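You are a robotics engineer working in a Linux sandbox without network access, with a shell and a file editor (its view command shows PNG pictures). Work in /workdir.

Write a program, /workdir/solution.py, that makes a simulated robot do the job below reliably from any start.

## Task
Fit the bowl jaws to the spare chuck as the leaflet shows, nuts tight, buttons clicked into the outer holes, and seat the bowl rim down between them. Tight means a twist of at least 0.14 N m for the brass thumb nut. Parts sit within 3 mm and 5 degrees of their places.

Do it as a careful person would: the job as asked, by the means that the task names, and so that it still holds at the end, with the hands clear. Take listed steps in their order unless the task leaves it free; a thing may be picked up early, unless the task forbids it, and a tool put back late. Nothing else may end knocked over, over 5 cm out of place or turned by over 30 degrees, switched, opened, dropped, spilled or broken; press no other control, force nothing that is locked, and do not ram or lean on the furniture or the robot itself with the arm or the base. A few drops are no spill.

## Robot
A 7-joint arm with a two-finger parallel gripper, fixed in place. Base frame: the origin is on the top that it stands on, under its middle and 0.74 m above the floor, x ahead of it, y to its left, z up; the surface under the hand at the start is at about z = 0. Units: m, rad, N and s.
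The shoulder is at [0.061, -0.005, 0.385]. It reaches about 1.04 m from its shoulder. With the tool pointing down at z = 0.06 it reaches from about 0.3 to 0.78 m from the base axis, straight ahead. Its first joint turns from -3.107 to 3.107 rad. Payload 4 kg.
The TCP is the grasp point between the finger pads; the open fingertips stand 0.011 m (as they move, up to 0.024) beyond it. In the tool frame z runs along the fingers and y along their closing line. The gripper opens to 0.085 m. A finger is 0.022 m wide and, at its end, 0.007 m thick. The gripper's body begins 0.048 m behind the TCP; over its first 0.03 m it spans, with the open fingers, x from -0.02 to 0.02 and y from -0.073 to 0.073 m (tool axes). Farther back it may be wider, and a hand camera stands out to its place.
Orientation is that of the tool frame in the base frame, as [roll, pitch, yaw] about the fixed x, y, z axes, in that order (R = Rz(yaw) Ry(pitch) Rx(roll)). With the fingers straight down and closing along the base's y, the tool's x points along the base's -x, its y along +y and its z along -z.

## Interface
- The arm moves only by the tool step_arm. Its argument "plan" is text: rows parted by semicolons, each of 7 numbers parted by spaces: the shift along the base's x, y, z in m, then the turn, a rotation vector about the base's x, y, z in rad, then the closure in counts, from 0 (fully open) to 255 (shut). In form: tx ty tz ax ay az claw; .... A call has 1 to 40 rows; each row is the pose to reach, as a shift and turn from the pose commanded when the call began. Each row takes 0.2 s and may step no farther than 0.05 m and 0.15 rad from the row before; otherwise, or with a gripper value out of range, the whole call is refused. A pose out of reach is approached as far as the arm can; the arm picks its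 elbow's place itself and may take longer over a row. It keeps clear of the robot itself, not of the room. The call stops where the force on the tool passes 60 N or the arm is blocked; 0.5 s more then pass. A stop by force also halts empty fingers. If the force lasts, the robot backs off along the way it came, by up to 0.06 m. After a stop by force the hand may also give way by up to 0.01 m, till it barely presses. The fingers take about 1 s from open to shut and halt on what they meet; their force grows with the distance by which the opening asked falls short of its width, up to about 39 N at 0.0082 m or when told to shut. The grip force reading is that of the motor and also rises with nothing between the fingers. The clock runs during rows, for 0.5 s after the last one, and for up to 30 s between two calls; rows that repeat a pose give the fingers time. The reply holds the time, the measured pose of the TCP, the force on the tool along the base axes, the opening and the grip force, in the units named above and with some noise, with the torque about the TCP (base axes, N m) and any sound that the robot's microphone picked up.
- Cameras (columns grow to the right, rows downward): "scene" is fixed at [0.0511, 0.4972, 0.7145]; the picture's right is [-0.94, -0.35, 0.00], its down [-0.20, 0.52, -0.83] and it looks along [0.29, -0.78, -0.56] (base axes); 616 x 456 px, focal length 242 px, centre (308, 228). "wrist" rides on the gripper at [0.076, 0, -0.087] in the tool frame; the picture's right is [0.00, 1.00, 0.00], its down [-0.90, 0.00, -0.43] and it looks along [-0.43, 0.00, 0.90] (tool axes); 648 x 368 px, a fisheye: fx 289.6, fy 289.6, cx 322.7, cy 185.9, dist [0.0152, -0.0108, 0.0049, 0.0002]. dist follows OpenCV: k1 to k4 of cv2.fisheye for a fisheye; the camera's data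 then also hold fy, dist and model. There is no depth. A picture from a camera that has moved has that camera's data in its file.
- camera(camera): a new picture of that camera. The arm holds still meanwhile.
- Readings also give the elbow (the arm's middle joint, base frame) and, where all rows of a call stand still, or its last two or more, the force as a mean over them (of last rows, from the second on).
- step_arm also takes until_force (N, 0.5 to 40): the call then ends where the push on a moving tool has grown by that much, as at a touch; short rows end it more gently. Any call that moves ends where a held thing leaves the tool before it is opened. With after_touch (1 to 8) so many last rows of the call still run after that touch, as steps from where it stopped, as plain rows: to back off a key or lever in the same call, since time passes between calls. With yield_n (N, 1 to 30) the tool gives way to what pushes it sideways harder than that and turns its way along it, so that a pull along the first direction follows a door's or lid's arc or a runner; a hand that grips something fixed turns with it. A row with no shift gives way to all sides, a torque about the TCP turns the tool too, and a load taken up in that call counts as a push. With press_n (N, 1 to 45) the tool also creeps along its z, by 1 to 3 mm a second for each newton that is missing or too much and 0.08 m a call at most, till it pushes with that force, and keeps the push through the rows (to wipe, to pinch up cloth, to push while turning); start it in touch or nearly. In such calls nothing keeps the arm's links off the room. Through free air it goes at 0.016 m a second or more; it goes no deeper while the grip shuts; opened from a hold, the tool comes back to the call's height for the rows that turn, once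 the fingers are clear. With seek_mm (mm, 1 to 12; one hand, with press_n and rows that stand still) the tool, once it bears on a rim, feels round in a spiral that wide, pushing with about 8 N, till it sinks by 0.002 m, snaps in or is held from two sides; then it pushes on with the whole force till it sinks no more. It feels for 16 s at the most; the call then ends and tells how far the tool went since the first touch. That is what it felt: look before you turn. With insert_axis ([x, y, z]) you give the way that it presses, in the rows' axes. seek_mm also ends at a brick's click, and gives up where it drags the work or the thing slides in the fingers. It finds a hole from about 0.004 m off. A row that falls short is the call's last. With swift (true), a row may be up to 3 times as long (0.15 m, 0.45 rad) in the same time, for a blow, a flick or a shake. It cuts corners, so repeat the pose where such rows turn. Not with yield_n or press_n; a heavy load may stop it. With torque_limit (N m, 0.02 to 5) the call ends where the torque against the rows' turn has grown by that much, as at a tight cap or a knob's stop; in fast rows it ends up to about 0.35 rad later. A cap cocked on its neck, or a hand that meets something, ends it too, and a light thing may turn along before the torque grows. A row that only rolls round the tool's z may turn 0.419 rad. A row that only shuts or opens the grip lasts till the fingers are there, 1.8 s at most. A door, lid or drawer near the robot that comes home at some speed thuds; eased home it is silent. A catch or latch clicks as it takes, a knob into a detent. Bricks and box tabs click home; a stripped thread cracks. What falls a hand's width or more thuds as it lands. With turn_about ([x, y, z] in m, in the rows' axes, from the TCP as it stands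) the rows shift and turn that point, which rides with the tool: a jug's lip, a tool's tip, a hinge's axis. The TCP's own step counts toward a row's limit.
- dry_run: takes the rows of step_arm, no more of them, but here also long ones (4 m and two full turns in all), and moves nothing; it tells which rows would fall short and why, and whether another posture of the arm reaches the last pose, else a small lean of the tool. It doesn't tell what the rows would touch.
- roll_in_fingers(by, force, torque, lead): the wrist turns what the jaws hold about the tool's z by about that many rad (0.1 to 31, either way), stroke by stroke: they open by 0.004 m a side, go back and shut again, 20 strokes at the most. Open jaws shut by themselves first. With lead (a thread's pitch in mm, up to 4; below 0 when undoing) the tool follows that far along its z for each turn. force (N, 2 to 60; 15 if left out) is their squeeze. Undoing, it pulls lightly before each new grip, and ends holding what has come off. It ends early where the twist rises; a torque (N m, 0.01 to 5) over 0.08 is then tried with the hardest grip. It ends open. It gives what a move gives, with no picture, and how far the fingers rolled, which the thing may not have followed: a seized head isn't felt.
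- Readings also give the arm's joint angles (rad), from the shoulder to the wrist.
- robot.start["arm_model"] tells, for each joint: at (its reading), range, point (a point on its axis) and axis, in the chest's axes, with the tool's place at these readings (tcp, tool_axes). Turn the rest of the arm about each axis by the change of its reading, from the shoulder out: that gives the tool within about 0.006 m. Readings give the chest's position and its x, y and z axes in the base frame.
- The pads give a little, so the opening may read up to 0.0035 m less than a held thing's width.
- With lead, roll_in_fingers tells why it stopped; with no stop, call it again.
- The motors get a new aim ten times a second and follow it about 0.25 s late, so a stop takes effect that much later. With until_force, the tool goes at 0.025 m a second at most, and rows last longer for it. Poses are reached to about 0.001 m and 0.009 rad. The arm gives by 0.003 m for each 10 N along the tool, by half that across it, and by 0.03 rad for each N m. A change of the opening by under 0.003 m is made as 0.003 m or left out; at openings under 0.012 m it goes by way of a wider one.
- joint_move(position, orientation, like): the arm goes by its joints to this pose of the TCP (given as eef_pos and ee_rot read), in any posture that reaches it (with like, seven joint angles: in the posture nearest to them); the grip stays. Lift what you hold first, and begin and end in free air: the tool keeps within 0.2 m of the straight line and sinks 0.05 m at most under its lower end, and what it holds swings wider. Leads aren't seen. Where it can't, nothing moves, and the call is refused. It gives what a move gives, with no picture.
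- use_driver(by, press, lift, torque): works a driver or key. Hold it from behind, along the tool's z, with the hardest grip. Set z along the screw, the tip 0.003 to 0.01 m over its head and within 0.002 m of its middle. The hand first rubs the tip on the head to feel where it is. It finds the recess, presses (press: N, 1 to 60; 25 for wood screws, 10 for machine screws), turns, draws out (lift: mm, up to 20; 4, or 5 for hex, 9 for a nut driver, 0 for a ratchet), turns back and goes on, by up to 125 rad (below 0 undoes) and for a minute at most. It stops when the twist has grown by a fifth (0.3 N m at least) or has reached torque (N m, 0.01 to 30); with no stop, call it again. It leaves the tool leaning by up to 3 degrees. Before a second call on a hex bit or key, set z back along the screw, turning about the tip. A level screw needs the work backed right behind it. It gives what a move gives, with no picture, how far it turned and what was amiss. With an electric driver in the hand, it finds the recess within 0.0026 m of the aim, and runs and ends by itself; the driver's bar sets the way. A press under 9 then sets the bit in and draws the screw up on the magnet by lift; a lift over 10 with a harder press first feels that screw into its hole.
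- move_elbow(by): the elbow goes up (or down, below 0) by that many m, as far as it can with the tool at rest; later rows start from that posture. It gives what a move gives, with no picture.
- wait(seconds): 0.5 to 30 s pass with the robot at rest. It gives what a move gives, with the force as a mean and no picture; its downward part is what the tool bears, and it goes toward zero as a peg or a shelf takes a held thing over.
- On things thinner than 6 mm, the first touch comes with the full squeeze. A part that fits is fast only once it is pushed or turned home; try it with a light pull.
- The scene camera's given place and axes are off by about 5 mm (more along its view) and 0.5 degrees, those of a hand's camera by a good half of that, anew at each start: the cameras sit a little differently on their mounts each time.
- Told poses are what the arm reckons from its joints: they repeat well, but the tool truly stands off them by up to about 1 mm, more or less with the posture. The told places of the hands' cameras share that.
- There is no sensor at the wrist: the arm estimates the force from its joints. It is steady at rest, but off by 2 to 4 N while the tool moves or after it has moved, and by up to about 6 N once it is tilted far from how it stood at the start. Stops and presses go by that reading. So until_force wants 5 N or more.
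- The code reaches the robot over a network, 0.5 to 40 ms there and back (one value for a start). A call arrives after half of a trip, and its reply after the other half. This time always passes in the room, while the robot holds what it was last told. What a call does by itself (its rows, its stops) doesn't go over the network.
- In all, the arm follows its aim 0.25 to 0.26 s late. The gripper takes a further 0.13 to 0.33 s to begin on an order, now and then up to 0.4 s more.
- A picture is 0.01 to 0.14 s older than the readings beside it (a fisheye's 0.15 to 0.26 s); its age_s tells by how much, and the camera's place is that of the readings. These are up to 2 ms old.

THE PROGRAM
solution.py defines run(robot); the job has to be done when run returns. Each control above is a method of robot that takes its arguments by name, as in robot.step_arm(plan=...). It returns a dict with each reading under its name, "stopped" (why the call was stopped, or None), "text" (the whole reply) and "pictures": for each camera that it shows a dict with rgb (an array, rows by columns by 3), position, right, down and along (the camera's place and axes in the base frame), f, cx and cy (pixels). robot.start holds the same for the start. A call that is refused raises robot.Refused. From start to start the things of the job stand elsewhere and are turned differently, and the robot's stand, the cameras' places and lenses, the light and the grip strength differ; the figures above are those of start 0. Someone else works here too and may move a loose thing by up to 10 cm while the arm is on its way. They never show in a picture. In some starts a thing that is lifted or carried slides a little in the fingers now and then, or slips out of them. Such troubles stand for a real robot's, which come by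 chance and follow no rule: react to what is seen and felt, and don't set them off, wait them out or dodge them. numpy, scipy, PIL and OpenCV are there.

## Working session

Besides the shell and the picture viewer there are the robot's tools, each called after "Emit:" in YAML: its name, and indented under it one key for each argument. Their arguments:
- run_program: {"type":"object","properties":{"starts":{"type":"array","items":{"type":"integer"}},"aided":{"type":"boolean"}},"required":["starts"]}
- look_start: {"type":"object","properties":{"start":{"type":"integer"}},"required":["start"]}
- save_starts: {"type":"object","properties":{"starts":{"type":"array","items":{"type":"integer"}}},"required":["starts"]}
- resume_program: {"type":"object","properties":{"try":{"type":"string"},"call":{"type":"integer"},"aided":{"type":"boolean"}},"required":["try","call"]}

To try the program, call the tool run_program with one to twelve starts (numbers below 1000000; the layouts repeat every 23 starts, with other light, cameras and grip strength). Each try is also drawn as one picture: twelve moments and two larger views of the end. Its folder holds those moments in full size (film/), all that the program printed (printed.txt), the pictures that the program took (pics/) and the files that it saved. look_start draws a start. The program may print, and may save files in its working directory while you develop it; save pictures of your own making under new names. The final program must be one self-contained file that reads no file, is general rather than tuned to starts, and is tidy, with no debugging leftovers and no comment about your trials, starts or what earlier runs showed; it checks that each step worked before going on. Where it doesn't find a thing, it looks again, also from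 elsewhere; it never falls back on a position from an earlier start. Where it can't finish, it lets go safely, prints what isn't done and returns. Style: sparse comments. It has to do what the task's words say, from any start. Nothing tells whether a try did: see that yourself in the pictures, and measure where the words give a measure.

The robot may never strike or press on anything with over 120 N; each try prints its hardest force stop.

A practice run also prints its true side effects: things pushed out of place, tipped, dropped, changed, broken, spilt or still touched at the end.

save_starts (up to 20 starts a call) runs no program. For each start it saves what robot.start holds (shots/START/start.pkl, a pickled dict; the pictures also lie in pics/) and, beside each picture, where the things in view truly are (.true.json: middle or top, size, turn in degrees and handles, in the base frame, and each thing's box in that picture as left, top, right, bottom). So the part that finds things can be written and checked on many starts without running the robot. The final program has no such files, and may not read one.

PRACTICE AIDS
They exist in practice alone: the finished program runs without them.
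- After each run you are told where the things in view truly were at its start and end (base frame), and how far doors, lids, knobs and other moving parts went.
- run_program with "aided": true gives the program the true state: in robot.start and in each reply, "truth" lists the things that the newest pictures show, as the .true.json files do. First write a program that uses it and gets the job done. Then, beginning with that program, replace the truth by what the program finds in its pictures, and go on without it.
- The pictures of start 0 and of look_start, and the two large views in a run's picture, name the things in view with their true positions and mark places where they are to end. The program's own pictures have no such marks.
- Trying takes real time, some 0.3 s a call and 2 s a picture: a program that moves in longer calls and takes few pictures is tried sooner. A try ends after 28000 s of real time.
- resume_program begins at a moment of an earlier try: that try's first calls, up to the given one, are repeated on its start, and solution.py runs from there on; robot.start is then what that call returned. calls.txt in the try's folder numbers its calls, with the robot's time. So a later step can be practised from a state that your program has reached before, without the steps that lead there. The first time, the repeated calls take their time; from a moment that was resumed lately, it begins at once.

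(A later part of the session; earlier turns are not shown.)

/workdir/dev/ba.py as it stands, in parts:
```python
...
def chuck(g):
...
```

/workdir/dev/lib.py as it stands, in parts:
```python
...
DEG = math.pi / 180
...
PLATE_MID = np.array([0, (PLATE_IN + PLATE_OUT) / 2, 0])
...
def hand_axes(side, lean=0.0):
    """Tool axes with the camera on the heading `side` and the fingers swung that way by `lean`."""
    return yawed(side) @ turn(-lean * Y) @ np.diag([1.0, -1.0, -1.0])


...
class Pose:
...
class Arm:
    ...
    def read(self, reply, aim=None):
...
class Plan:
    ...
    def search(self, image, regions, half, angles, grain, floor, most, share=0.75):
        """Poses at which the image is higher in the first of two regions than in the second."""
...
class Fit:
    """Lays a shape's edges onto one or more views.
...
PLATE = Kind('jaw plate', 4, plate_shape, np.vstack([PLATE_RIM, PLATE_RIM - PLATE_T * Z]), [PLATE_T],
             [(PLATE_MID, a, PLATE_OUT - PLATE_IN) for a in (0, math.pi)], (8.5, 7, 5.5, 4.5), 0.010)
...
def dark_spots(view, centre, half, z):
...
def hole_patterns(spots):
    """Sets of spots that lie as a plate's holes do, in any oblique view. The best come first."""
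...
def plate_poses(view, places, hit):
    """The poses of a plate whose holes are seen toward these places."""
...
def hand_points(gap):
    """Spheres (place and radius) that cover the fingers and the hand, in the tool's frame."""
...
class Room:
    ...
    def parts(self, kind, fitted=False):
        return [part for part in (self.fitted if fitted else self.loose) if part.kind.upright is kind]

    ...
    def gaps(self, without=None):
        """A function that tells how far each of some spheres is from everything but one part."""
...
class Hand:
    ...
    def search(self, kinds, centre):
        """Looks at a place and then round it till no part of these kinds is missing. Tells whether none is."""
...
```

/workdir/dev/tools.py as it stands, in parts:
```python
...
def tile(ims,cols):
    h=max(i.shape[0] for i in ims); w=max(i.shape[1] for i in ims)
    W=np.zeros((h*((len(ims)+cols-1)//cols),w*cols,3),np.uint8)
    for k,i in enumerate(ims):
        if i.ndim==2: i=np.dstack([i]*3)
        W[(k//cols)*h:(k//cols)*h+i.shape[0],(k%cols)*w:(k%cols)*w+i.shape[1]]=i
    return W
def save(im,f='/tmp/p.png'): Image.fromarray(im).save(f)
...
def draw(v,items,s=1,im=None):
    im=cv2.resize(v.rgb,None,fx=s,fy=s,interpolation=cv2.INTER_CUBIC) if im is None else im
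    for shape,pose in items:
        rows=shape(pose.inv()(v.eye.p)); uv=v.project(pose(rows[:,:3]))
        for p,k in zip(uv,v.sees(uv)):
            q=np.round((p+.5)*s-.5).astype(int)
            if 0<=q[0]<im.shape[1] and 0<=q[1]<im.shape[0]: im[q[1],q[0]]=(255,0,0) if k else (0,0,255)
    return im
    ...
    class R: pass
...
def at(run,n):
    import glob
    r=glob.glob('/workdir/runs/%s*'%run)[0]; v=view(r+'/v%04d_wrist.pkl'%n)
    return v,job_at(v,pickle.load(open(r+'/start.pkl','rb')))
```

```bash
cd /workdir/dev; cat > t24.py <<'E'
from tools import *
ims=[]
for run,ns in (('033_start604',(91,94)),('033_start612',(157,160)),('033_start618',(266,269)),('033_start606',(165,175))):
    for n in ns:
        v,j=at(run,n); ims.append(draw(v,[(j.assembly_shape,j.room.chuck)]))
save(tile(ims,2))
E
python3 t24.py; ./lg.sh 033_start606 165 176 260; cat src/c_view.py
```

```text
165 camera wrist
## located jaw plate [ 0.5193 -0.2632 0.02 ] 18.8067 -178.7432
166 step_arm {'rows': (3, ' 0 0 0 0 0 0 255')} -> p: [0.5277, -0.3064, 0.0861] ee_rot: [3.14, -0.317, 1.838] F: [-2.3, -0.7, -0.2] g: 0.0 
## drag [50. 86.6025 0. ] [ 0. 0. -1.]
167 joint_move {'position': [0.5275, -0.2658, 0.0807], -> p: [0.5274, -0.2653, 0.0814] ee_rot: [-3.14, 0.0, 0.005] F: [0.3, -1.3, -0.4] g: 0.0 
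168 step_arm {'until_force': 6, 'rows': (12, ' 0 0 -0.0360 0 0 0 255')} -> p: [0.5279, -0.2657, 0.0493] ee_rot: [-3.14, 0.0, 0.005] F: [-2.7, 0.2, 1.1] g: 0.0 stopped in row 12: the force on the tool changed by as much as was asked
169 step_arm {'press_n': 12, 'insert_axis': [0, 0, -1], 'rows': (38, ' 0.0500 0.0866 0 0 0 0 255')} -> p: [0.5767, -0.1844, 0.0237] ee_rot: [3.136, 0.0, -0.005] F: [-7.3, -5.3, 10.0] g: 0.0 
170 step_arm {'rows': (4, ' 0 0 0.0150 0 0 0 255')} -> p: [0.5775, -0.1794, 0.0326] ee_rot: [-3.138, 0.0, -0.002] F: [-1.8, -1.1, -0.8] g: 0.0 
171 step_arm {'rows': (5, ' 0 0 0.0250 0 0 0 255')} -> p: [0.5775, -0.1794, 0.0574] ee_rot: [-3.138, -0.002, -0.002] F: [-2.2, -0.4, -1.8] g: 0.0 
172 step_arm {'rows': (3, ' 0 0 0 0 0 0 0')} -> p: [0.5774, -0.1794, 0.0571] ee_rot: [-3.138, 0.0, -0.002] F: [-2.2, -0.5, -2.1] g: 0.0848 
173 joint_move {'position': [0.4839, -0.2383, 0.2081], -> p: [0.484, -0.2388, 0.2081] ee_rot: [-3.14, -0.319, -0.523] F: [-1.4, -1.0, -0.5] g: 0.0851 
175 camera wrist
## board 0.83 0.83 23 [-0.7023 0.7035]
## board 0.79 0.90 67 [-0.5964 -0.7585]
## search [1]
176 step_arm {'rows': (3, ' 0 0 0 0 0 0 49')} -> p: [0.4838, -0.2387, 0.2083] ee_rot: [-3.142, -0.319, -0.522] F: [-1.3, -1.6, 0.0] g: 0.0691 


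LIGHTER, DARKER = 1, -1


class View:
    """A wrist picture, placed by the tool's pose and the camera's true mount."""

    def __init__(self, picture, tool, mount, gap):
        self.rgb = np.ascontiguousarray(picture['rgb'][..., :3], np.uint8)
        self.light = ((self.rgb / 255.0) ** 2.2).astype(np.float32)
        self.f = picture['f']
        self.centre = np.array([picture['cx'], picture['cy']])
        self.k = picture['dist']
        self.size = np.array(self.rgb.shape[1::-1])
        self.tool, self.eye, self.gap = tool, tool @ mount, gap
        self.clear = self.unhidden()

    def unhidden(self):
        """The pixels that show the room: neither the fingers nor the lens's rim."""
        hidden = np.zeros(self.rgb.shape[:2], np.uint8)
        h, t = self.gap / 2, tip_length(self.gap)
        pad = [(h, t), (h + 0.008, t), (h + 0.014, t - 0.02), (h + 0.014, t - 0.04), (h, t - 0.04)]
        links = [(h + 0.004, t - 0.04), (h + 0.03, t - 0.037), (max(h + 0.036, 0.055), t - 0.06),
                 (0.07, -0.085), (0.004, -0.085), (0.004, -0.07)]
        for side in (-1, 1):
            for width, outline in ((0.0115, pad), (0.02, links)):
                corners = [[x, side * y, z] for x in (-width, 0, width) for y, z in outline]
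                cv2.fillConvexPoly(hidden, cv2.convexHull(self.project(self.tool(corners)).round().astype(np.int32)), 1)
        hidden = cv2.dilate(hidden, np.ones((5, 5), np.uint8))
        v, u = np.indices(hidden.shape)
        clear = (hidden == 0) & (np.hypot(u - self.centre[0], v - self.centre[1]) < 1.08 * self.f)
        clear[:3] = clear[-22:] = clear[:, :3] = clear[:, -3:] = False
        return clear

    def blank(self, corners):
        """Leaves out what lies within the outline of these corners."""
        corners = np.vstack([np.linspace(a, b, 8) for a, b in itertools.combinations(corners, 2)])
        corners = corners[unit(corners - self.eye.p) @ self.eye.R[:, 2] > 0.1]
        if len(corners) > 2:
            mask = np.zeros(self.clear.shape, np.uint8)
            cv2.fillConvexPoly(mask, cv2.convexHull(self.project(corners).round().astype(np.int32)), 1)
            self.clear &= mask == 0

    def stretch(self, angle):
        a = angle * angle
        return 1 + a * (self.k[0] + a * (self.k[1] + a * (self.k[2] + a * self.k[3])))

    def project(self, points):
        q = (np.asarray(points, float) - self.eye.p) @ self.eye.R
        r = np.maximum(np.hypot(q[..., 0], q[..., 1]), 1e-12)
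        angle = np.minimum(np.arctan2(r, q[..., 2]), 1.6)
        return self.centre + q[..., :2] * (self.f * angle * self.stretch(angle) / r)[..., None]

    def rays(self, uv):
        xy = (np.asarray(uv, float) - self.centre) / self.f
        r = np.maximum(np.linalg.norm(xy, axis=-1, keepdims=True), 1e-12)
        angle = r
        for _ in range(5):
            angle = r / self.stretch(angle)
        return np.concatenate([xy * np.sin(angle) / r, np.cos(angle)], -1) @ self.eye.R.T

    def on_level(self, uv, z):
        d = self.rays(uv)
        return self.eye.p + d * ((z - self.eye.p[2]) / np.minimum(d[..., 2:], -1e-3))

    def sees(self, uv):
        at = np.clip(np.round(uv).astype(int), 0, self.size - 1)
        return self.clear[at[..., 1], at[..., 0]]

    def sample(self, image, uv):
        uv = uv.astype(np.float32)
        return cv2.remap(image, uv[..., 0], uv[..., 1], cv2.INTER_LINEAR, borderMode=cv2.BORDER_REPLICATE)

    def edges(self, points, outward, along, polarity, reach):
        """The picture's edge next to each model point: its place, normal and strength.

        Polarity tells how the outside differs: LIGHTER, DARKER or, if 0, in any way."""
        uv = self.project(points)
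        tangent = unit(self.project(points + 1e-4 * along) - uv)
        normal = tangent[:, ::-1] * [-1, 1]
        normal *= np.where(np.sum((self.project(points + 1e-4 * outward) - uv) * normal, 1) < 0, -1, 1)[:, None]
        s = np.arange(-reach - 3, reach + 3.01, 0.25)
        across = uv[:, None] + normal[:, None] * s[:, None]
        profile = sum(self.sample(self.light, across + k * tangent[:, None]) for k in (-0.8, 0, 0.8)) / 3
        slope = gaussian_filter1d(profile, 2.5, axis=1, order=1, mode='nearest') * 4
        level = gaussian_filter1d(profile.mean(2), 8, axis=1, mode='nearest')
        sign = polarity[:, None]
        change = np.where(sign == 0, np.linalg.norm(slope, axis=2) / 1.7, sign * slope.mean(2))
        strength = change / np.sqrt(level + 0.01) * 115
        peak = (change >= np.roll(change, 1, 1)) & (change > np.roll(change, -1, 1)) & (np.abs(s) <= reach)
        score = np.where(peak, strength * np.exp(-0.5 * (s / reach) ** 2), 0)
        row, i = np.arange(len(uv)), np.clip(score.argmax(1), 1, len(s) - 2)
        a, b, c = change[row, i - 1], change[row, i], change[row, i + 1]
        offset = s[i] + 0.25 * np.clip(0.5 * (a - c) / np.minimum(a - 2 * b + c, -1e-9), -1, 1)
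        weight = np.where(score[row, i] > 2.0, np.minimum(strength[row, i] / 12, 1), 0)
        return offset, normal, weight, self.sees(uv) & self.sees(uv + normal * offset[:, None])


class Plan:
    """Views redrawn as seen from straight above, true to scale at one height."""

    def __init__(self, views, centre, half, cell, z):
        self.cell, n = cell, int(2 * half / cell)
        self.corner = at_height(centre, z) - [half, half, 0]
        self.places = self.corner + np.dstack([*np.indices((n, n))[::-1], np.zeros((n, n))]) * cell
        total, count = np.zeros((n, n, 3), np.float32), np.zeros((n, n), np.float32)
        for view in views:
            uv = view.project(self.places)
            seen = view.sees(uv)
            total += np.log(view.sample(view.light, uv) + 0.004) * seen[..., None]
            count += seen
        self.seen = count > 0
        log = total / np.maximum(count, 1)[..., None]
        self.shade, self.red, self.yellow = log.mean(2), log[..., 0] - log[..., 1], log[..., 1] - log[..., 2]

    def peaks(self, score, floor, spacing, most):
        """The cells of the best local maxima."""
        k = 2 * int(spacing / self.cell) + 1
        j, i = np.nonzero((score >= cv2.dilate(score, np.ones((k, k), np.uint8))) & (score > floor))
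        return [(j[n], i[n]) for n in np.argsort(-score[j, i])[:most]]

    def mean(self, image, region):
        """The image's mean over the seen part of a sliding region, and the share seen."""
        kernel = (region / region.sum()).astype(np.float32)
        share = cv2.filter2D(self.seen.astype(np.float32), -1, kernel, borderType=cv2.BORDER_CONSTANT)
        total = cv2.filter2D((image * self.seen).astype(np.float32), -1, kernel, borderType=cv2.BORDER_CONSTANT)
        return total / np.maximum(share, 0.02), share

    def search(self, image, regions, half, angles, grain, floor, most, share=0.75):
        """Poses at which the image is higher in the first of two regions than in the second."""
        g = np.arange(-int(half / self.cell), int(half / self.cell) + 1) * self.cell
        x, y = np.meshgrid(g, g)
        best, best_angle = np.zeros_like(self.shade), np.zeros_like(self.shade)
        for a in angles:
            pair = regions(x * math.cos(a) + y * math.sin(a), y * math.cos(a) - x * math.sin(a))
            (high, seen), (low, seen_too) = (self.mean(image, region) for region in pair)
            scatter = sum(self.mean(image ** 2, region)[0] for region in pair) - high ** 2 - low ** 2
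            score = (high - low) / np.sqrt(np.abs(scatter) + grain ** 2) * (seen > share) * (seen_too > share / 2)
            best_angle[score > best] = a
            best = np.maximum(best, score)
        return [Pose(self.places[c], yawed(best_angle[c])) for c in self.peaks(best, floor, 0.6 * half, most)]


def ring(centre, radius, n, polarity, arc=(0, 2 * math.pi)):
    """Model points of a level circle: place, outward normal, tangent and polarity in each row."""
    a = arc[0] + (np.arange(n) + 0.5) / n * (arc[1] - arc[0])
    out = np.stack([np.cos(a), np.sin(a), 0 * a], 1)
    return np.c_[centre + radius * out, out, cross(Z, out), np.full(n, polarity)]


def stroke(a, b, n, polarity, outward=None):
    """Model points of a straight edge; by default its outside is on the right."""
    a, b = np.array(a, float), np.array(b, float)
    along = unit(b - a)
    outward = cross(along, Z) if outward is None else outward
    places = a + 1.5 * MM * along + np.linspace(0, 1, n)[:, None] * (b - a - 3 * MM * along)
    return np.c_[places, np.tile(np.r_[outward, along, polarity], (n, 1))]


def placed(shape, pose, eye):
    """The model points of a shape that stands at this pose."""
    rows = shape(pose.inv()(eye))
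    return np.c_[pose(rows[:, :3]), rows[:, 3:6] @ pose.R.T, rows[:, 6:9] @ pose.R.T, rows[:, 9]]


def facing(rows, eye):
    return np.sum((eye - rows[:, :3]) * rows[:, 3:6], 1) > 0


def outline(rows, eye, height):
    """The silhouette of a prism whose top edge is given."""
    rows = rows.copy()
    rows[facing(rows, eye), 2] -= height
    return rows


class Fit:
    """Lays a shape's edges onto one or more views.

    `loose` gives the spread allowed to the shape's shift and turn in the frame `axes` (0 holds it).
    With `mount` the camera's place on the hand is fitted too."""

    def __init__(self, views, shape, pose, loose, reaches=(6, 4, 2.5, 1.5, 1.5), axes=None, mount=None):
        self.pose, self.mount = pose, mount
        axes = np.eye(3) if axes is None else axes
        spread = np.r_[loose, [0.006] * 3 + [0.008] * 3 if mount else [0] * 6]
        free = spread > 0
        total = np.zeros(free.sum())
        for reach in reaches:
            found = [self.observe(view, shape, reach, axes) for view in views]
            J, offset, weight = (np.concatenate(x) for x in zip(*found))
            J, prior = J[:, free], (0.5 / spread[free]) ** 2
            step = np.zeros(free.sum())
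            for scale in reach * np.array([1, 0.7, 0.5, 0.35, 0.25, 0.25, 0.25]):
                w = weight / (1 + ((J @ step - offset) / max(scale, 0.35)) ** 2) ** 2
                step = np.linalg.solve(J.T @ (J * w[:, None]) + np.diag(prior), J.T @ (w * offset) - prior * total)
            total += step
            full = np.zeros(12)
            full[free] = step
            self.pose = Pose(self.pose.p + axes @ full[:3], turn(axes @ full[3:6]) @ self.pose.R)
            if mount:
                self.mount = self.mount @ Pose(full[6:9], turn(full[9:]))
                for view in views:
                    view.eye = view.tool @ self.mount
        self.count = len(offset)
        self.match = float(np.sum((np.abs(J @ step - offset) < 0.7) & (weight > 0))) / max(self.count, 1)

    def observe(self, view, shape, reach, axes):
        rows = placed(shape, self.pose, view.eye.p)
        points = rows[:, :3]
        offset, normal, weight, seen = view.edges(points, rows[:, 3:6], rows[:, 6:9], rows[:, 9], reach)
        uv = view.project(points)
        slope = np.stack([np.sum((view.project(points + 1e-5 * e) - uv) * normal, 1) / 1e-5 for e in np.eye(3)], 1)
        J = np.c_[slope @ axes, cross(points - self.pose.p, slope) @ axes,
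                  -slope @ view.eye.R, -cross(points - view.eye.p, slope) @ view.eye.R]
        return J[seen], offset[seen], weight[seen]

    def holds(self, match, count):
        return self.match >= match and self.count >= count
```

View /tmp/p.png

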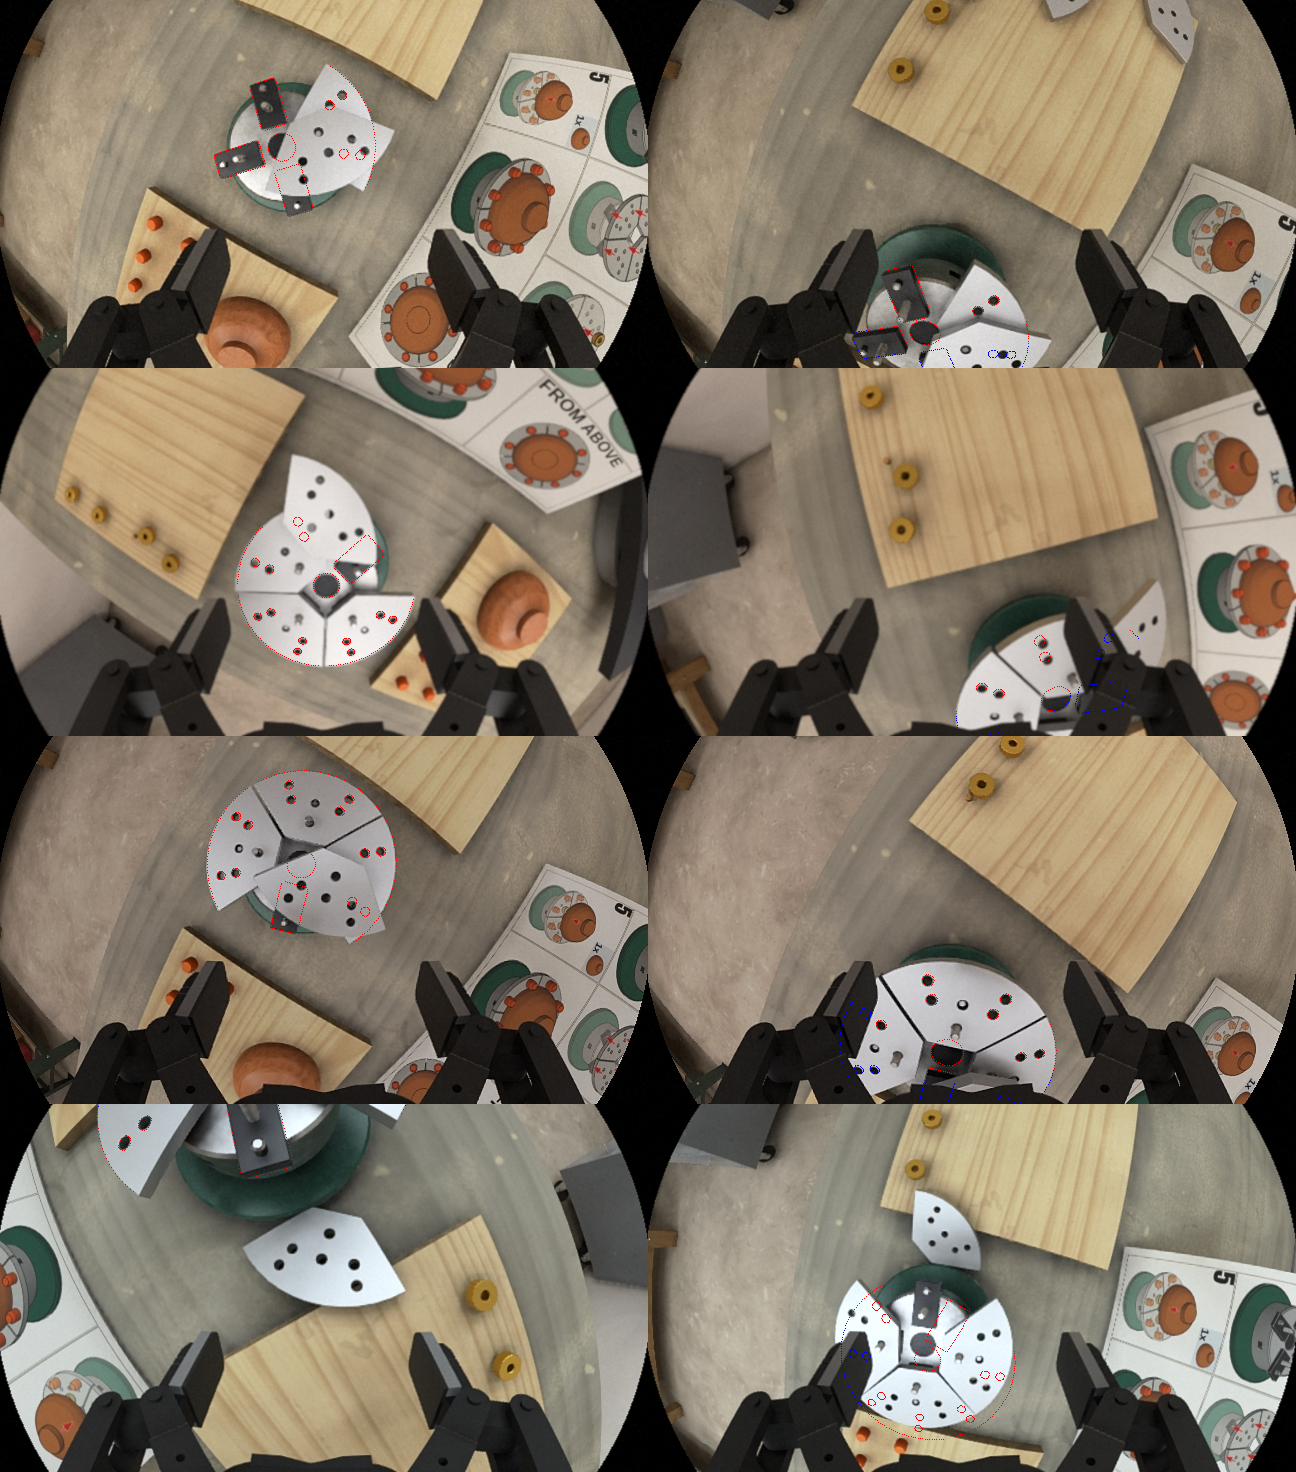

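```bash
cd /workdir/dev; cat > t25.py <<'E'
import glob,re,math
for r in sorted(glob.glob('/workdir/runs/0[12]*')):
    try: t=open(r+'/log.txt').read().split('\n')
    except Exception: continue
    c=None
    for i,l in enumerate(t):
        m=re.match(r'## cal \S+ \[\s*(\S+)\s+(\S+)',l)
        if m: c=(float(m[1]),float(m[2]))
        if 'slipped out' in l and c:
            prev=t[i-1]; p=re.search(r'\[([-\d.]+), ([-\d.]+), ([-\d.]+)\]',prev)
            if p: print(r[-12:],l[21:32],t[i-2][:20],'d=%.3f z=%s'%(math.hypot(float(p[1])-c[0],float(p[2])-c[1]),p[3]))
E
python3 t25.py
cat > t26.py <<'E'
from tools import *
from lib import *
for run,n in (('033_start604',91),('033_start612',157),('033_start618',266)):
    v,j=at(run,n)
    for z in (0.028,0.105):
        spots=dark_spots(v,j.room.chuck.p,0.13,z); pats=hole_patterns(spots); print(run,z,len(spots),len(pats))
        for index,hit in pats[:12]:
            tries=[Fit([v],plate_shape,p,[0.01,0.01,0.01,0.2,0.2,0.2],(3,3,2,1.5,1.5)) for p in plate_poses(v,spots[index],hit) if p.R[2,2]>0.5]
            print('  ',hit.sum(),[('%.2f'%f.match,f.count,f.pose(PLATE_MID).round(3),round(f.pose.tilt/DEG)) for f in tries])
E
python3 t26.py
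```

```text
/022_start49 late slippe 75 joint_move {'posi d=0.185 z=0.1063
/022_start49  nut slippe 239 joint_move {'pos d=0.101 z=0.1388
/022_start50 late slippe 135 step_arm {'rows' d=0.318 z=0.0767
/022_start53 late slippe 115 joint_move {'pos d=0.354 z=0.1003
/022_start54 late slippe 44 joint_move {'posi d=0.199 z=0.1307
/022_start54 late slippe 124 joint_move {'pos d=0.201 z=0.13
/023_start33 nut slipped 97 step_arm {'rows': d=0.148 z=0.0597
/024_start74 jaw plate s 96 step_arm {'rows': d=0.207 z=0.0512
/025_start97 jaw plate s 162 step_arm {'rows' d=0.364 z=0.0544
/025_start97 jaw plate s 183 step_arm {'rows' d=0.358 z=0.0546
/025_start97 jaw plate s 206 step_arm {'rows' d=0.355 z=0.0541
026_start117 jaw plate s 156 joint_move {'pos d=0.330 z=0.0838
026_start119 jaw plate s 170 joint_move {'pos d=0.123 z=0.1364
026_start119 jaw plate s 195 step_arm {'rows' d=0.047 z=0.134
026_start119 thumb nut s 396 joint_move {'pos d=0.203 z=0.1174
026_start119 button slip 1732 joint_move {'po d=0.183 z=0.0939
026_start120 jaw plate s 293 joint_move {'pos d=0.178 z=0.134
026_start122 thumb nut s 422 step_arm {'rows' d=0.236 z=0.081
026_start122 thumb nut s 600 joint_move {'pos d=0.210 z=0.1299
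026_start132 jaw plate s 120 step_arm {'rows' d=0.367 z=0.0455
027_start142 jaw plate s 40 step_arm {'rows': d=0.328 z=0.0763
027_start142 jaw plate s 59 step_arm {'rows': d=0.202 z=0.0508
027_start142 jaw plate s 79 step_arm {'rows': d=0.182 z=0.0756
027_start142 thumb nut s 327 joint_move {'pos d=0.236 z=0.1037
027_start142 thumb nut s 403 joint_move {'pos d=0.148 z=0.1425
027_start154 jaw plate s 70 joint_move {'posi d=0.176 z=0.1034
029_start172 jaw plate s 84 joint_move {'posi d=0.075 z=0.1432
029_start173 jaw plate s 42 joint_move {'posi d=0.076 z=0.1401
029_start174 jaw plate s 161 joint_move {'pos d=0.043 z=0.1496
029_start178 button slip 534 joint_move {'pos d=0.067 z=0.1599
029_start180 jaw plate s 160 joint_move {'pos d=0.279 z=0.1086
029_start180 bowl slippe 741 step_arm {'rows' d=0.241 z=0.1259
029_start182 jaw plate s 101 step_arm {'rows' d=0.337 z=0.078
029_start182 thumb nut s 180 step_arm {'rows' d=0.178 z=0.0827
029_start182 thumb nut s 306 step_arm {'rows' d=0.290 z=0.058
033_start604 0.028 92 10
   6 [('0.94', 234, array([ 0.259, -0.373,  0.106]), 9), ('0.94', 234, array([ 0.259, -0.373,  0.106]), 9)]
   5 [('0.23', 183, array([ 0.303, -0.373,  0.108]), 60)]
   5 [('0.32', 171, array([ 0.257, -0.312,  0.018]), 31), ('0.31', 191, array([ 0.257, -0.317,  0.036]), 54)]
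   5 []
   5 []
   5 []
   5 [('0.26', 177, array([ 0.319, -0.378,  0.109]), 50), ('0.26', 190, array([ 0.322, -0.378,  0.099]), 33)]
   5 []
   5 [('0.27', 184, array([ 0.33 , -0.33 ,  0.074]), 48)]
   5 [('0.31', 180, array([ 0.253, -0.323,  0.038]), 37)]
033_start604 0.105 106 50
   6 [('0.95', 234, array([ 0.259, -0.373,  0.106]), 9), ('0.94', 234, array([ 0.259, -0.373,  0.106]), 9)]
   6 [('0.32', 179, array([ 0.299, -0.339,  0.158]), 52)]
   6 [('0.29', 178, array([ 0.298, -0.349,  0.149]), 41)]
   5 [('0.22', 192, array([ 0.295, -0.357,  0.157]), 55), ('0.30', 194, array([ 0.297, -0.359,  0.153]), 28)]
   5 [('0.26', 184, array([ 0.304, -0.349,  0.119]), 52), ('0.32', 170, array([ 0.301, -0.351,  0.13 ]), 44)]
   5 [('0.26', 194, array([ 0.302, -0.357,  0.162]), 36)]
   5 [('0.30', 166, array([ 0.263, -0.354,  0.174]), 24), ('0.25', 183, array([ 0.262, -0.352,  0.171]), 29)]
   5 [('0.37', 194, array([ 0.308, -0.348,  0.111]), 35)]
   5 [('0.24', 194, array([ 0.309, -0.374,  0.106]), 37)]
   5 [('0.28', 184, array([ 0.268, -0.348,  0.166]), 47)]
   5 [('0.33', 198, array([ 0.273, -0.335,  0.129]), 38), ('0.32', 210, array([ 0.275, -0.331,  0.121]), 16)]
   5 [('0.27', 179, array([ 0.309, -0.332,  0.127]), 54)]
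033_start612 0.028 89 12
   6 [('0.94', 234, array([ 0.51 , -0.133,  0.097]), 11), ('0.93', 234, array([ 0.51 , -0.133,  0.097]), 12)]
   6 [('0.96', 170, array([ 0.502, -0.026,  0.09 ]), 1)]
   6 [('0.97', 194, array([ 0.567, -0.044,  0.09 ]), 1), ('0.65', 193, array([ 0.567, -0.045,  0.091]), 52)]
   5 [('0.22', 179, array([ 0.49 , -0.08 ,  0.114]), 49)]
   6 [('0.81', 170, array([ 0.539, -0.021,  0.09 ]), 0), ('0.41', 184, array([ 0.539, -0.019,  0.085]), 61)]
   5 [('0.68', 194, array([ 0.571, -0.081,  0.093]), 3), ('0.38', 181, array([ 0.566, -0.087,  0.104]), 57)]
   5 [('0.35', 194, array([ 0.576, -0.067,  0.062]), 45), ('0.35', 193, array([ 0.573, -0.069,  0.071]), 28)]
   5 [('0.20', 166, array([ 0.482, -0.059,  0.084]), 44)]
   5 [('0.24', 194, array([ 0.521, -0.067,  0.117]), 43)]
   5 [('0.19', 164, array([ 0.483, -0.065,  0.099]), 49)]
   5 [('0.25', 177, array([ 0.477, -0.052,  0.06 ]), 54)]
   5 [('0.24', 178, array([ 0.472, -0.074,  0.095]), 57), ('0.31', 160, array([ 0.473, -0.078,  0.105]), 46)]
033_start612 0.105 97 15
   6 [('0.96', 170, array([ 0.502, -0.026,  0.09 ]), 1)]
   6 [('0.97', 194, array([ 0.567, -0.044,  0.09 ]), 0)]
   6 [('0.66', 194, array([ 0.571, -0.081,  0.092]), 2), ('0.37', 180, array([ 0.567, -0.087,  0.104]), 57)]
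   6 [('0.94', 234, array([ 0.51 , -0.133,  0.097]), 11), ('0.93', 234, array([ 0.51 , -0.133,  0.097]), 12)]
   5 [('0.25', 181, array([ 0.493, -0.107,  0.158]), 53)]
   6 [('0.82', 170, array([ 0.539, -0.022,  0.09 ]), 0)]
   5 [('0.23', 170, array([ 0.524, -0.078,  0.145]), 39)]
   5 [('0.27', 167, array([ 0.48 , -0.047,  0.122]), 46)]
   5 [('0.22', 184, array([ 0.548, -0.092,  0.131]), 53)]
   5 [('0.29', 191, array([ 0.501, -0.099,  0.15 ]), 11), ('0.22', 170, array([ 0.502, -0.103,  0.158]), 39)]
   5 [('0.21', 170, array([ 0.543, -0.099,  0.149]), 46)]
   5 [('0.16', 202, array([ 0.538, -0.104,  0.168]), 16)]
033_start618 0.028 94 15
   6 [('0.98', 194, array([ 0.55 , -0.092,  0.09 ]), 0), ('0.98', 194, array([ 0.55 , -0.092,  0.09 ]), 0)]
   6 [('0.91', 194, array([ 0.479, -0.087,  0.11 ]), 14), ('0.92', 194, array([ 0.479, -0.087,  0.11 ]), 13)]
   6 [('0.97', 170, array([ 0.529, -0.028,  0.09 ]), 1), ('0.97', 170, array([ 0.529, -0.027,  0.089]), 1)]
   5 [('0.30', 167, array([ 0.58 , -0.168,  0.032]), 54)]
   5 [('0.32', 130, array([ 0.569, -0.138,  0.111]), 49)]
   5 [('0.20', 147, array([ 0.568, -0.143,  0.096]), 54)]
   5 []
   5 [('0.25', 129, array([ 0.604, -0.135,  0.059]), 23)]
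   6 [('0.53', 202, array([ 0.524, -0.117,  0.083]), 17), ('0.73', 194, array([ 0.524, -0.116,  0.087]), 2)]
   5 [('0.49', 185, array([ 0.553, -0.055,  0.087]), 34), ('0.81', 170, array([ 0.552, -0.055,  0.092]), 2)]
   5 [('0.22', 168, array([ 0.578, -0.131,  0.103]), 24)]
   5 [('0.31', 134, array([ 0.623, -0.125,  0.031]), 53)]
033_start618 0.105 82 25
   6 [('0.91', 194, array([ 0.479, -0.087,  0.11 ]), 14), ('0.92', 194, array([ 0.479, -0.087,  0.11 ]), 13)]
   6 [('0.98', 194, array([ 0.55 , -0.092,  0.09 ]), 0), ('0.98', 194, array([ 0.55 , -0.092,  0.09 ]), 0)]
   6 [('0.97', 170, array([ 0.529, -0.027,  0.089]), 1), ('0.97', 170, array([ 0.529, -0.027,  0.089]), 1)]
   5 [('0.50', 187, array([ 0.553, -0.055,  0.086]), 34), ('0.81', 170, array([ 0.552, -0.055,  0.092]), 2)]
   5 [('0.27', 184, array([ 0.507, -0.075,  0.166]), 54)]
   5 [('0.22', 170, array([ 0.526, -0.068,  0.145]), 58)]
   5 [('0.20', 184, array([ 0.5  , -0.053,  0.169]), 25), ('0.15', 170, array([ 0.5  , -0.054,  0.174]), 50)]
   5 [('0.26', 170, array([ 0.526, -0.064,  0.14 ]), 56)]
   5 [('0.22', 170, array([ 0.511, -0.057,  0.159]), 44)]
   5 []
   5 [('0.24', 186, array([ 0.487, -0.046,  0.11 ]), 45)]
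   5 [('0.32', 189, array([ 0.526, -0.035,  0.12 ]), 54), ('0.23', 191, array([ 0.526, -0.036,  0.129]), 17)]
```

```bash
cd /workdir/dev; cat > t27.py <<'E'
from tools import *
from lib import *
v,j=at('033_start606',165); r=j.room
p=r.parts(PLATE)[0]; sp=hand_points(0.0); body=sp[sp[:,3]>0]
g=r.gaps(p); R=hand_axes(0.005)
for s in np.linspace(0,1,11):
    xy=np.array([0.5279,-0.2657])+s*np.array([0.049,0.0866])
    print('%.1f'%s,[ '%.1f'%(1000*g(Pose([*xy,z],R),body).min()) for z in (0.049,0.04,0.034,0.024)])
print(r.chuck.p,p.pose(PLATE.hull[:11]).round(3),np.hypot(*(p.pose(PLATE.hull[:11])-r.chuck.p)[:,:2].T).round(3))
E
python3 t27.py; grep -A1 -E '^(169) ' /workdir/runs/033_start606/log.txt | cut -c1-600; for s in 598 600 602 608 610 614 616 618 620; do grep -h -A1 "press_n': 12" /workdir/runs/033_start$s/log.txt | grep -- '->' | cut -c1-420; done; ls /workdir/runs/033_start606/film
```

```text
0.0 ['9.1', '1.0', '-5.0', '-9.8']
0.1 ['9.0', '1.0', '-5.0', '-15.0']
0.2 ['8.8', '1.0', '-5.0', '-15.0']
0.3 ['2.0', '1.0', '-5.0', '-15.0']
0.4 ['-6.6', '-3.8', '-5.0', '-11.4']
0.5 ['-3.2', '-3.2', '-5.0', '-6.0']
0.6 ['1.2', '1.0', '-1.6', '-1.6']
0.7 ['6.4', '3.2', '3.2', '3.0']
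0.8 ['10.0', '8.6', '8.6', '3.0']
0.9 ['14.0', '14.0', '13.0', '3.0']
1.0 ['18.8', '14.0', '10.2', '3.0']
[ 0.4585 -0.1833  0.    ] [[ 0.571 -0.27   0.033]
 [ 0.536 -0.234  0.017]
 [ 0.504 -0.235  0.01 ]
 [ 0.467 -0.272  0.01 ]
 [ 0.553 -0.251  0.025]
 [ 0.485 -0.254  0.01 ]
 [ 0.476 -0.279  0.014]
 [ 0.496 -0.289  0.02 ]
 [ 0.519 -0.292  0.026]
 [ 0.541 -0.288  0.031]
 [ 0.561 -0.278  0.033]] [0.142 0.093 0.069 0.089 0.116 0.076 0.098 0.112 0.124 0.133 0.139]
169 step_arm {'press_n': 12, 'insert_axis': [0, 0, -1], 'rows': (38, ' 0.05000 0.08660 0.00000 0.00000 0.00000 0.00000 255')}
     -> time_s: 275.8 | eef_pos: [0.5767, -0.1844, 0.0237] | ee_rot: [3.136, 0.0, -0.005] | contact_force: [-7.3, -5.3, 10.0] | moment: [-0.24, -0.46, 0.11] | finger_gap: 0.0 | grip_force: 29.8 | joint angles: [-0.323, 1.061, 0.035, 1.468, -0.047, 0.614, 0.372]
     -> time_s: 167.2 | eef_pos: [0.4924, -0.2291, 0.0336] | ee_rot: [3.131, 0.003, 1.575] | contact_force: [4.5, 1.9, 10.9] | moment: [0.01, -0.09, -0.08] | finger_gap: 0.0 | grip_force: 19.4 | joint angles: [-0.508, 0.965, -0.026, 1.714, 0.044, 0.45, 2.03]
     -> time_s: 164.2 | eef_pos: [0.4771, -0.1948, 0.0338] | ee_rot: [3.138, -0.002, 1.573] | contact_force: [0.7, 1.0, 4.3] | moment: [0.12, -0.13, 0.01] | finger_gap: 0.0 | grip_force: 33.2 | joint angles: [-0.457, 0.939, -0.023, 1.81, 0.038, 0.389, 1.979]
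     -> time_s: 325.7 | eef_pos: [0.6502, -0.0417, 0.0336] | ee_rot: [3.135, -0.002, 0.003] | contact_force: [-5.0, -1.6, 13.6] | moment: [-0.18, -0.09, 0.01] | finger_gap: 0.0 | grip_force: 30.9 | joint angles: [-0.052, 1.107, 0.033, 1.283, -0.035, 0.749, 0.096]
     -> time_s: 357.5 | eef_pos: [0.6501, -0.0263, 0.0335] | ee_rot: [3.138, 0.0, 0.527] | contact_force: [-2.7, -1.7, 11.7] | moment: [-0.33, 0.07, 0.07] | finger_gap: 0.0 | grip_force: 31.0 | joint angles: [-0.044, 1.107, 0.002, 1.288, 0.002, 0.745, 0.569]
     -> time_s: 158.0 | eef_pos: [0.4503, -0.1377, 0.0338] | ee_rot: [-3.142, 0.002, 2.093] | contact_force: [-0.6, 0.8, 10.8] | moment: [-0.09, 0.11, 0.2] | finger_gap: 0.0 | grip_force: 24.1 | joint angles: [-0.347, 0.901, -0.007, 1.972, 0.024, 0.269, 2.412]
     -> time_s: 302.2 | eef_pos: [0.6127, -0.1178, 0.0517] | ee_rot: [3.136, -0.004, 2.098] | contact_force: [-4.3, 6.6, 13.8] | moment: [-0.1, 0.4, 0.2] | finger_gap: 0.0 | grip_force: 23.6 | joint angles: [-0.227, 1.033, -0.023, 1.405, 0.021, 0.703, 2.297]
     -> time_s: 157.6 | eef_pos: [0.4793, -0.1907, 0.0338] | ee_rot: [3.138, 0.002, 2.096] | contact_force: [3.0, -0.4, 14.2] | moment: [0.06, 0.45, -0.04] | finger_gap: 0.0 | grip_force: 28.1 | joint angles: [-0.456, 0.939, -0.037, 1.81, 0.072, 0.389, 2.464]
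     -> time_s: 377.6 | eef_pos: [0.6316, -0.1565, 0.0519] | ee_rot: [-3.131, 0.0, -0.52] | contact_force: [0.7, 9.5, 11.9] | moment: [-0.29, 0.35, -0.08] | finger_gap: 0.0 | grip_force: 26.9 | joint angles: [-0.276, 1.077, -0.002, 1.285, -0.014, 0.778, -0.236]
     -> time_s: 415.5 | eef_pos: [0.6478, -0.17, 0.0519] | ee_rot: [3.136, -0.002, 2.096] | contact_force: [-1.4, 6.4, 12.9] | moment: [-0.17, 0.31, -0.2] | finger_gap: 0.0 | grip_force: 28.2 | joint angles: [-0.305, 1.114, -0.04, 1.189, 0.042, 0.838, 2.356]
     -> time_s: 158.0 | eef_pos: [0.5599, -0.088, 0.0469] | ee_rot: [3.136, 0.002, 2.098] | contact_force: [-3.8, 2.2, 11.3] | moment: [-0.14, -0.1, 0.03] | finger_gap: 0.0 | grip_force: 29.5 | joint angles: [-0.173, 0.96, 0.009, 1.642, -0.017, 0.534, 2.292]
     -> time_s: 155.3 | eef_pos: [0.6781, -0.036, 0.0337] | ee_rot: [3.141, 0.004, 2.095] | contact_force: [-3.3, -5.3, 13.2] | moment: [0.46, 0.15, 0.01] | finger_gap: 0.0 | grip_force: 26.1 | joint angles: [-0.056, 1.157, 0.007, 1.148, -0.005, 0.833, 2.155]
     -> time_s: 170.4 | eef_pos: [0.6032, 0.0584, 0.0329] | ee_rot: [-3.135, -0.003, -2.101] | contact_force: [-2.3, -4.9, 13.3] | moment: [0.14, 0.03, 0.15] | finger_gap: 0.0 | grip_force: 27.7 | joint angles: [0.147, 1.038, 0.068, 1.485, -0.089, 0.618, -2.142]
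     -> time_s: 329.9 | eef_pos: [0.8347, -0.373, 0.0351] | ee_rot: [3.14, -0.538, -0.518] | contact_force: [-0.2, 0.5, 11.7] | moment: [0.17, 0.13, 0.11] | finger_gap: 0.0 | grip_force: 27.7 | joint angles: [-0.431, 1.45, 0.012, 0.564, 0.063, 0.593, -0.133]
     -> time_s: 176.8 | eef_pos: [0.6317, -0.035, 0.0339] | ee_rot: [3.141, 0.0, -0.524] | contact_force: [-2.6, -0.8, 7.0] | moment: [-0.35, -0.07, -0.1] | finger_gap: 0.0 | grip_force: 24.8 | joint angles: [-0.044, 1.077, 0.035, 1.365, -0.047, 0.7, -0.428]
     -> time_s: 214.9 | eef_pos: [0.6511, -0.0106, 0.0339] | ee_rot: [-3.133, 0.0, -2.093] | contact_force: [-0.6, -0.5, 12.3] | moment: [-0.21, 0.12, 0.08] | finger_gap: 0.0 | grip_force: 28.6 | joint angles: [-0.021, 1.103, -0.007, 1.293, 0.014, 0.737, -2.084]
00_0s.png
01_33s.png
02_55s.png
03_79s.png
04_101s.png
05_130s.png
06_154s.png
07_196s.png
08_249s.png
09_316s.png
10_395s.png
11_488s.png
```

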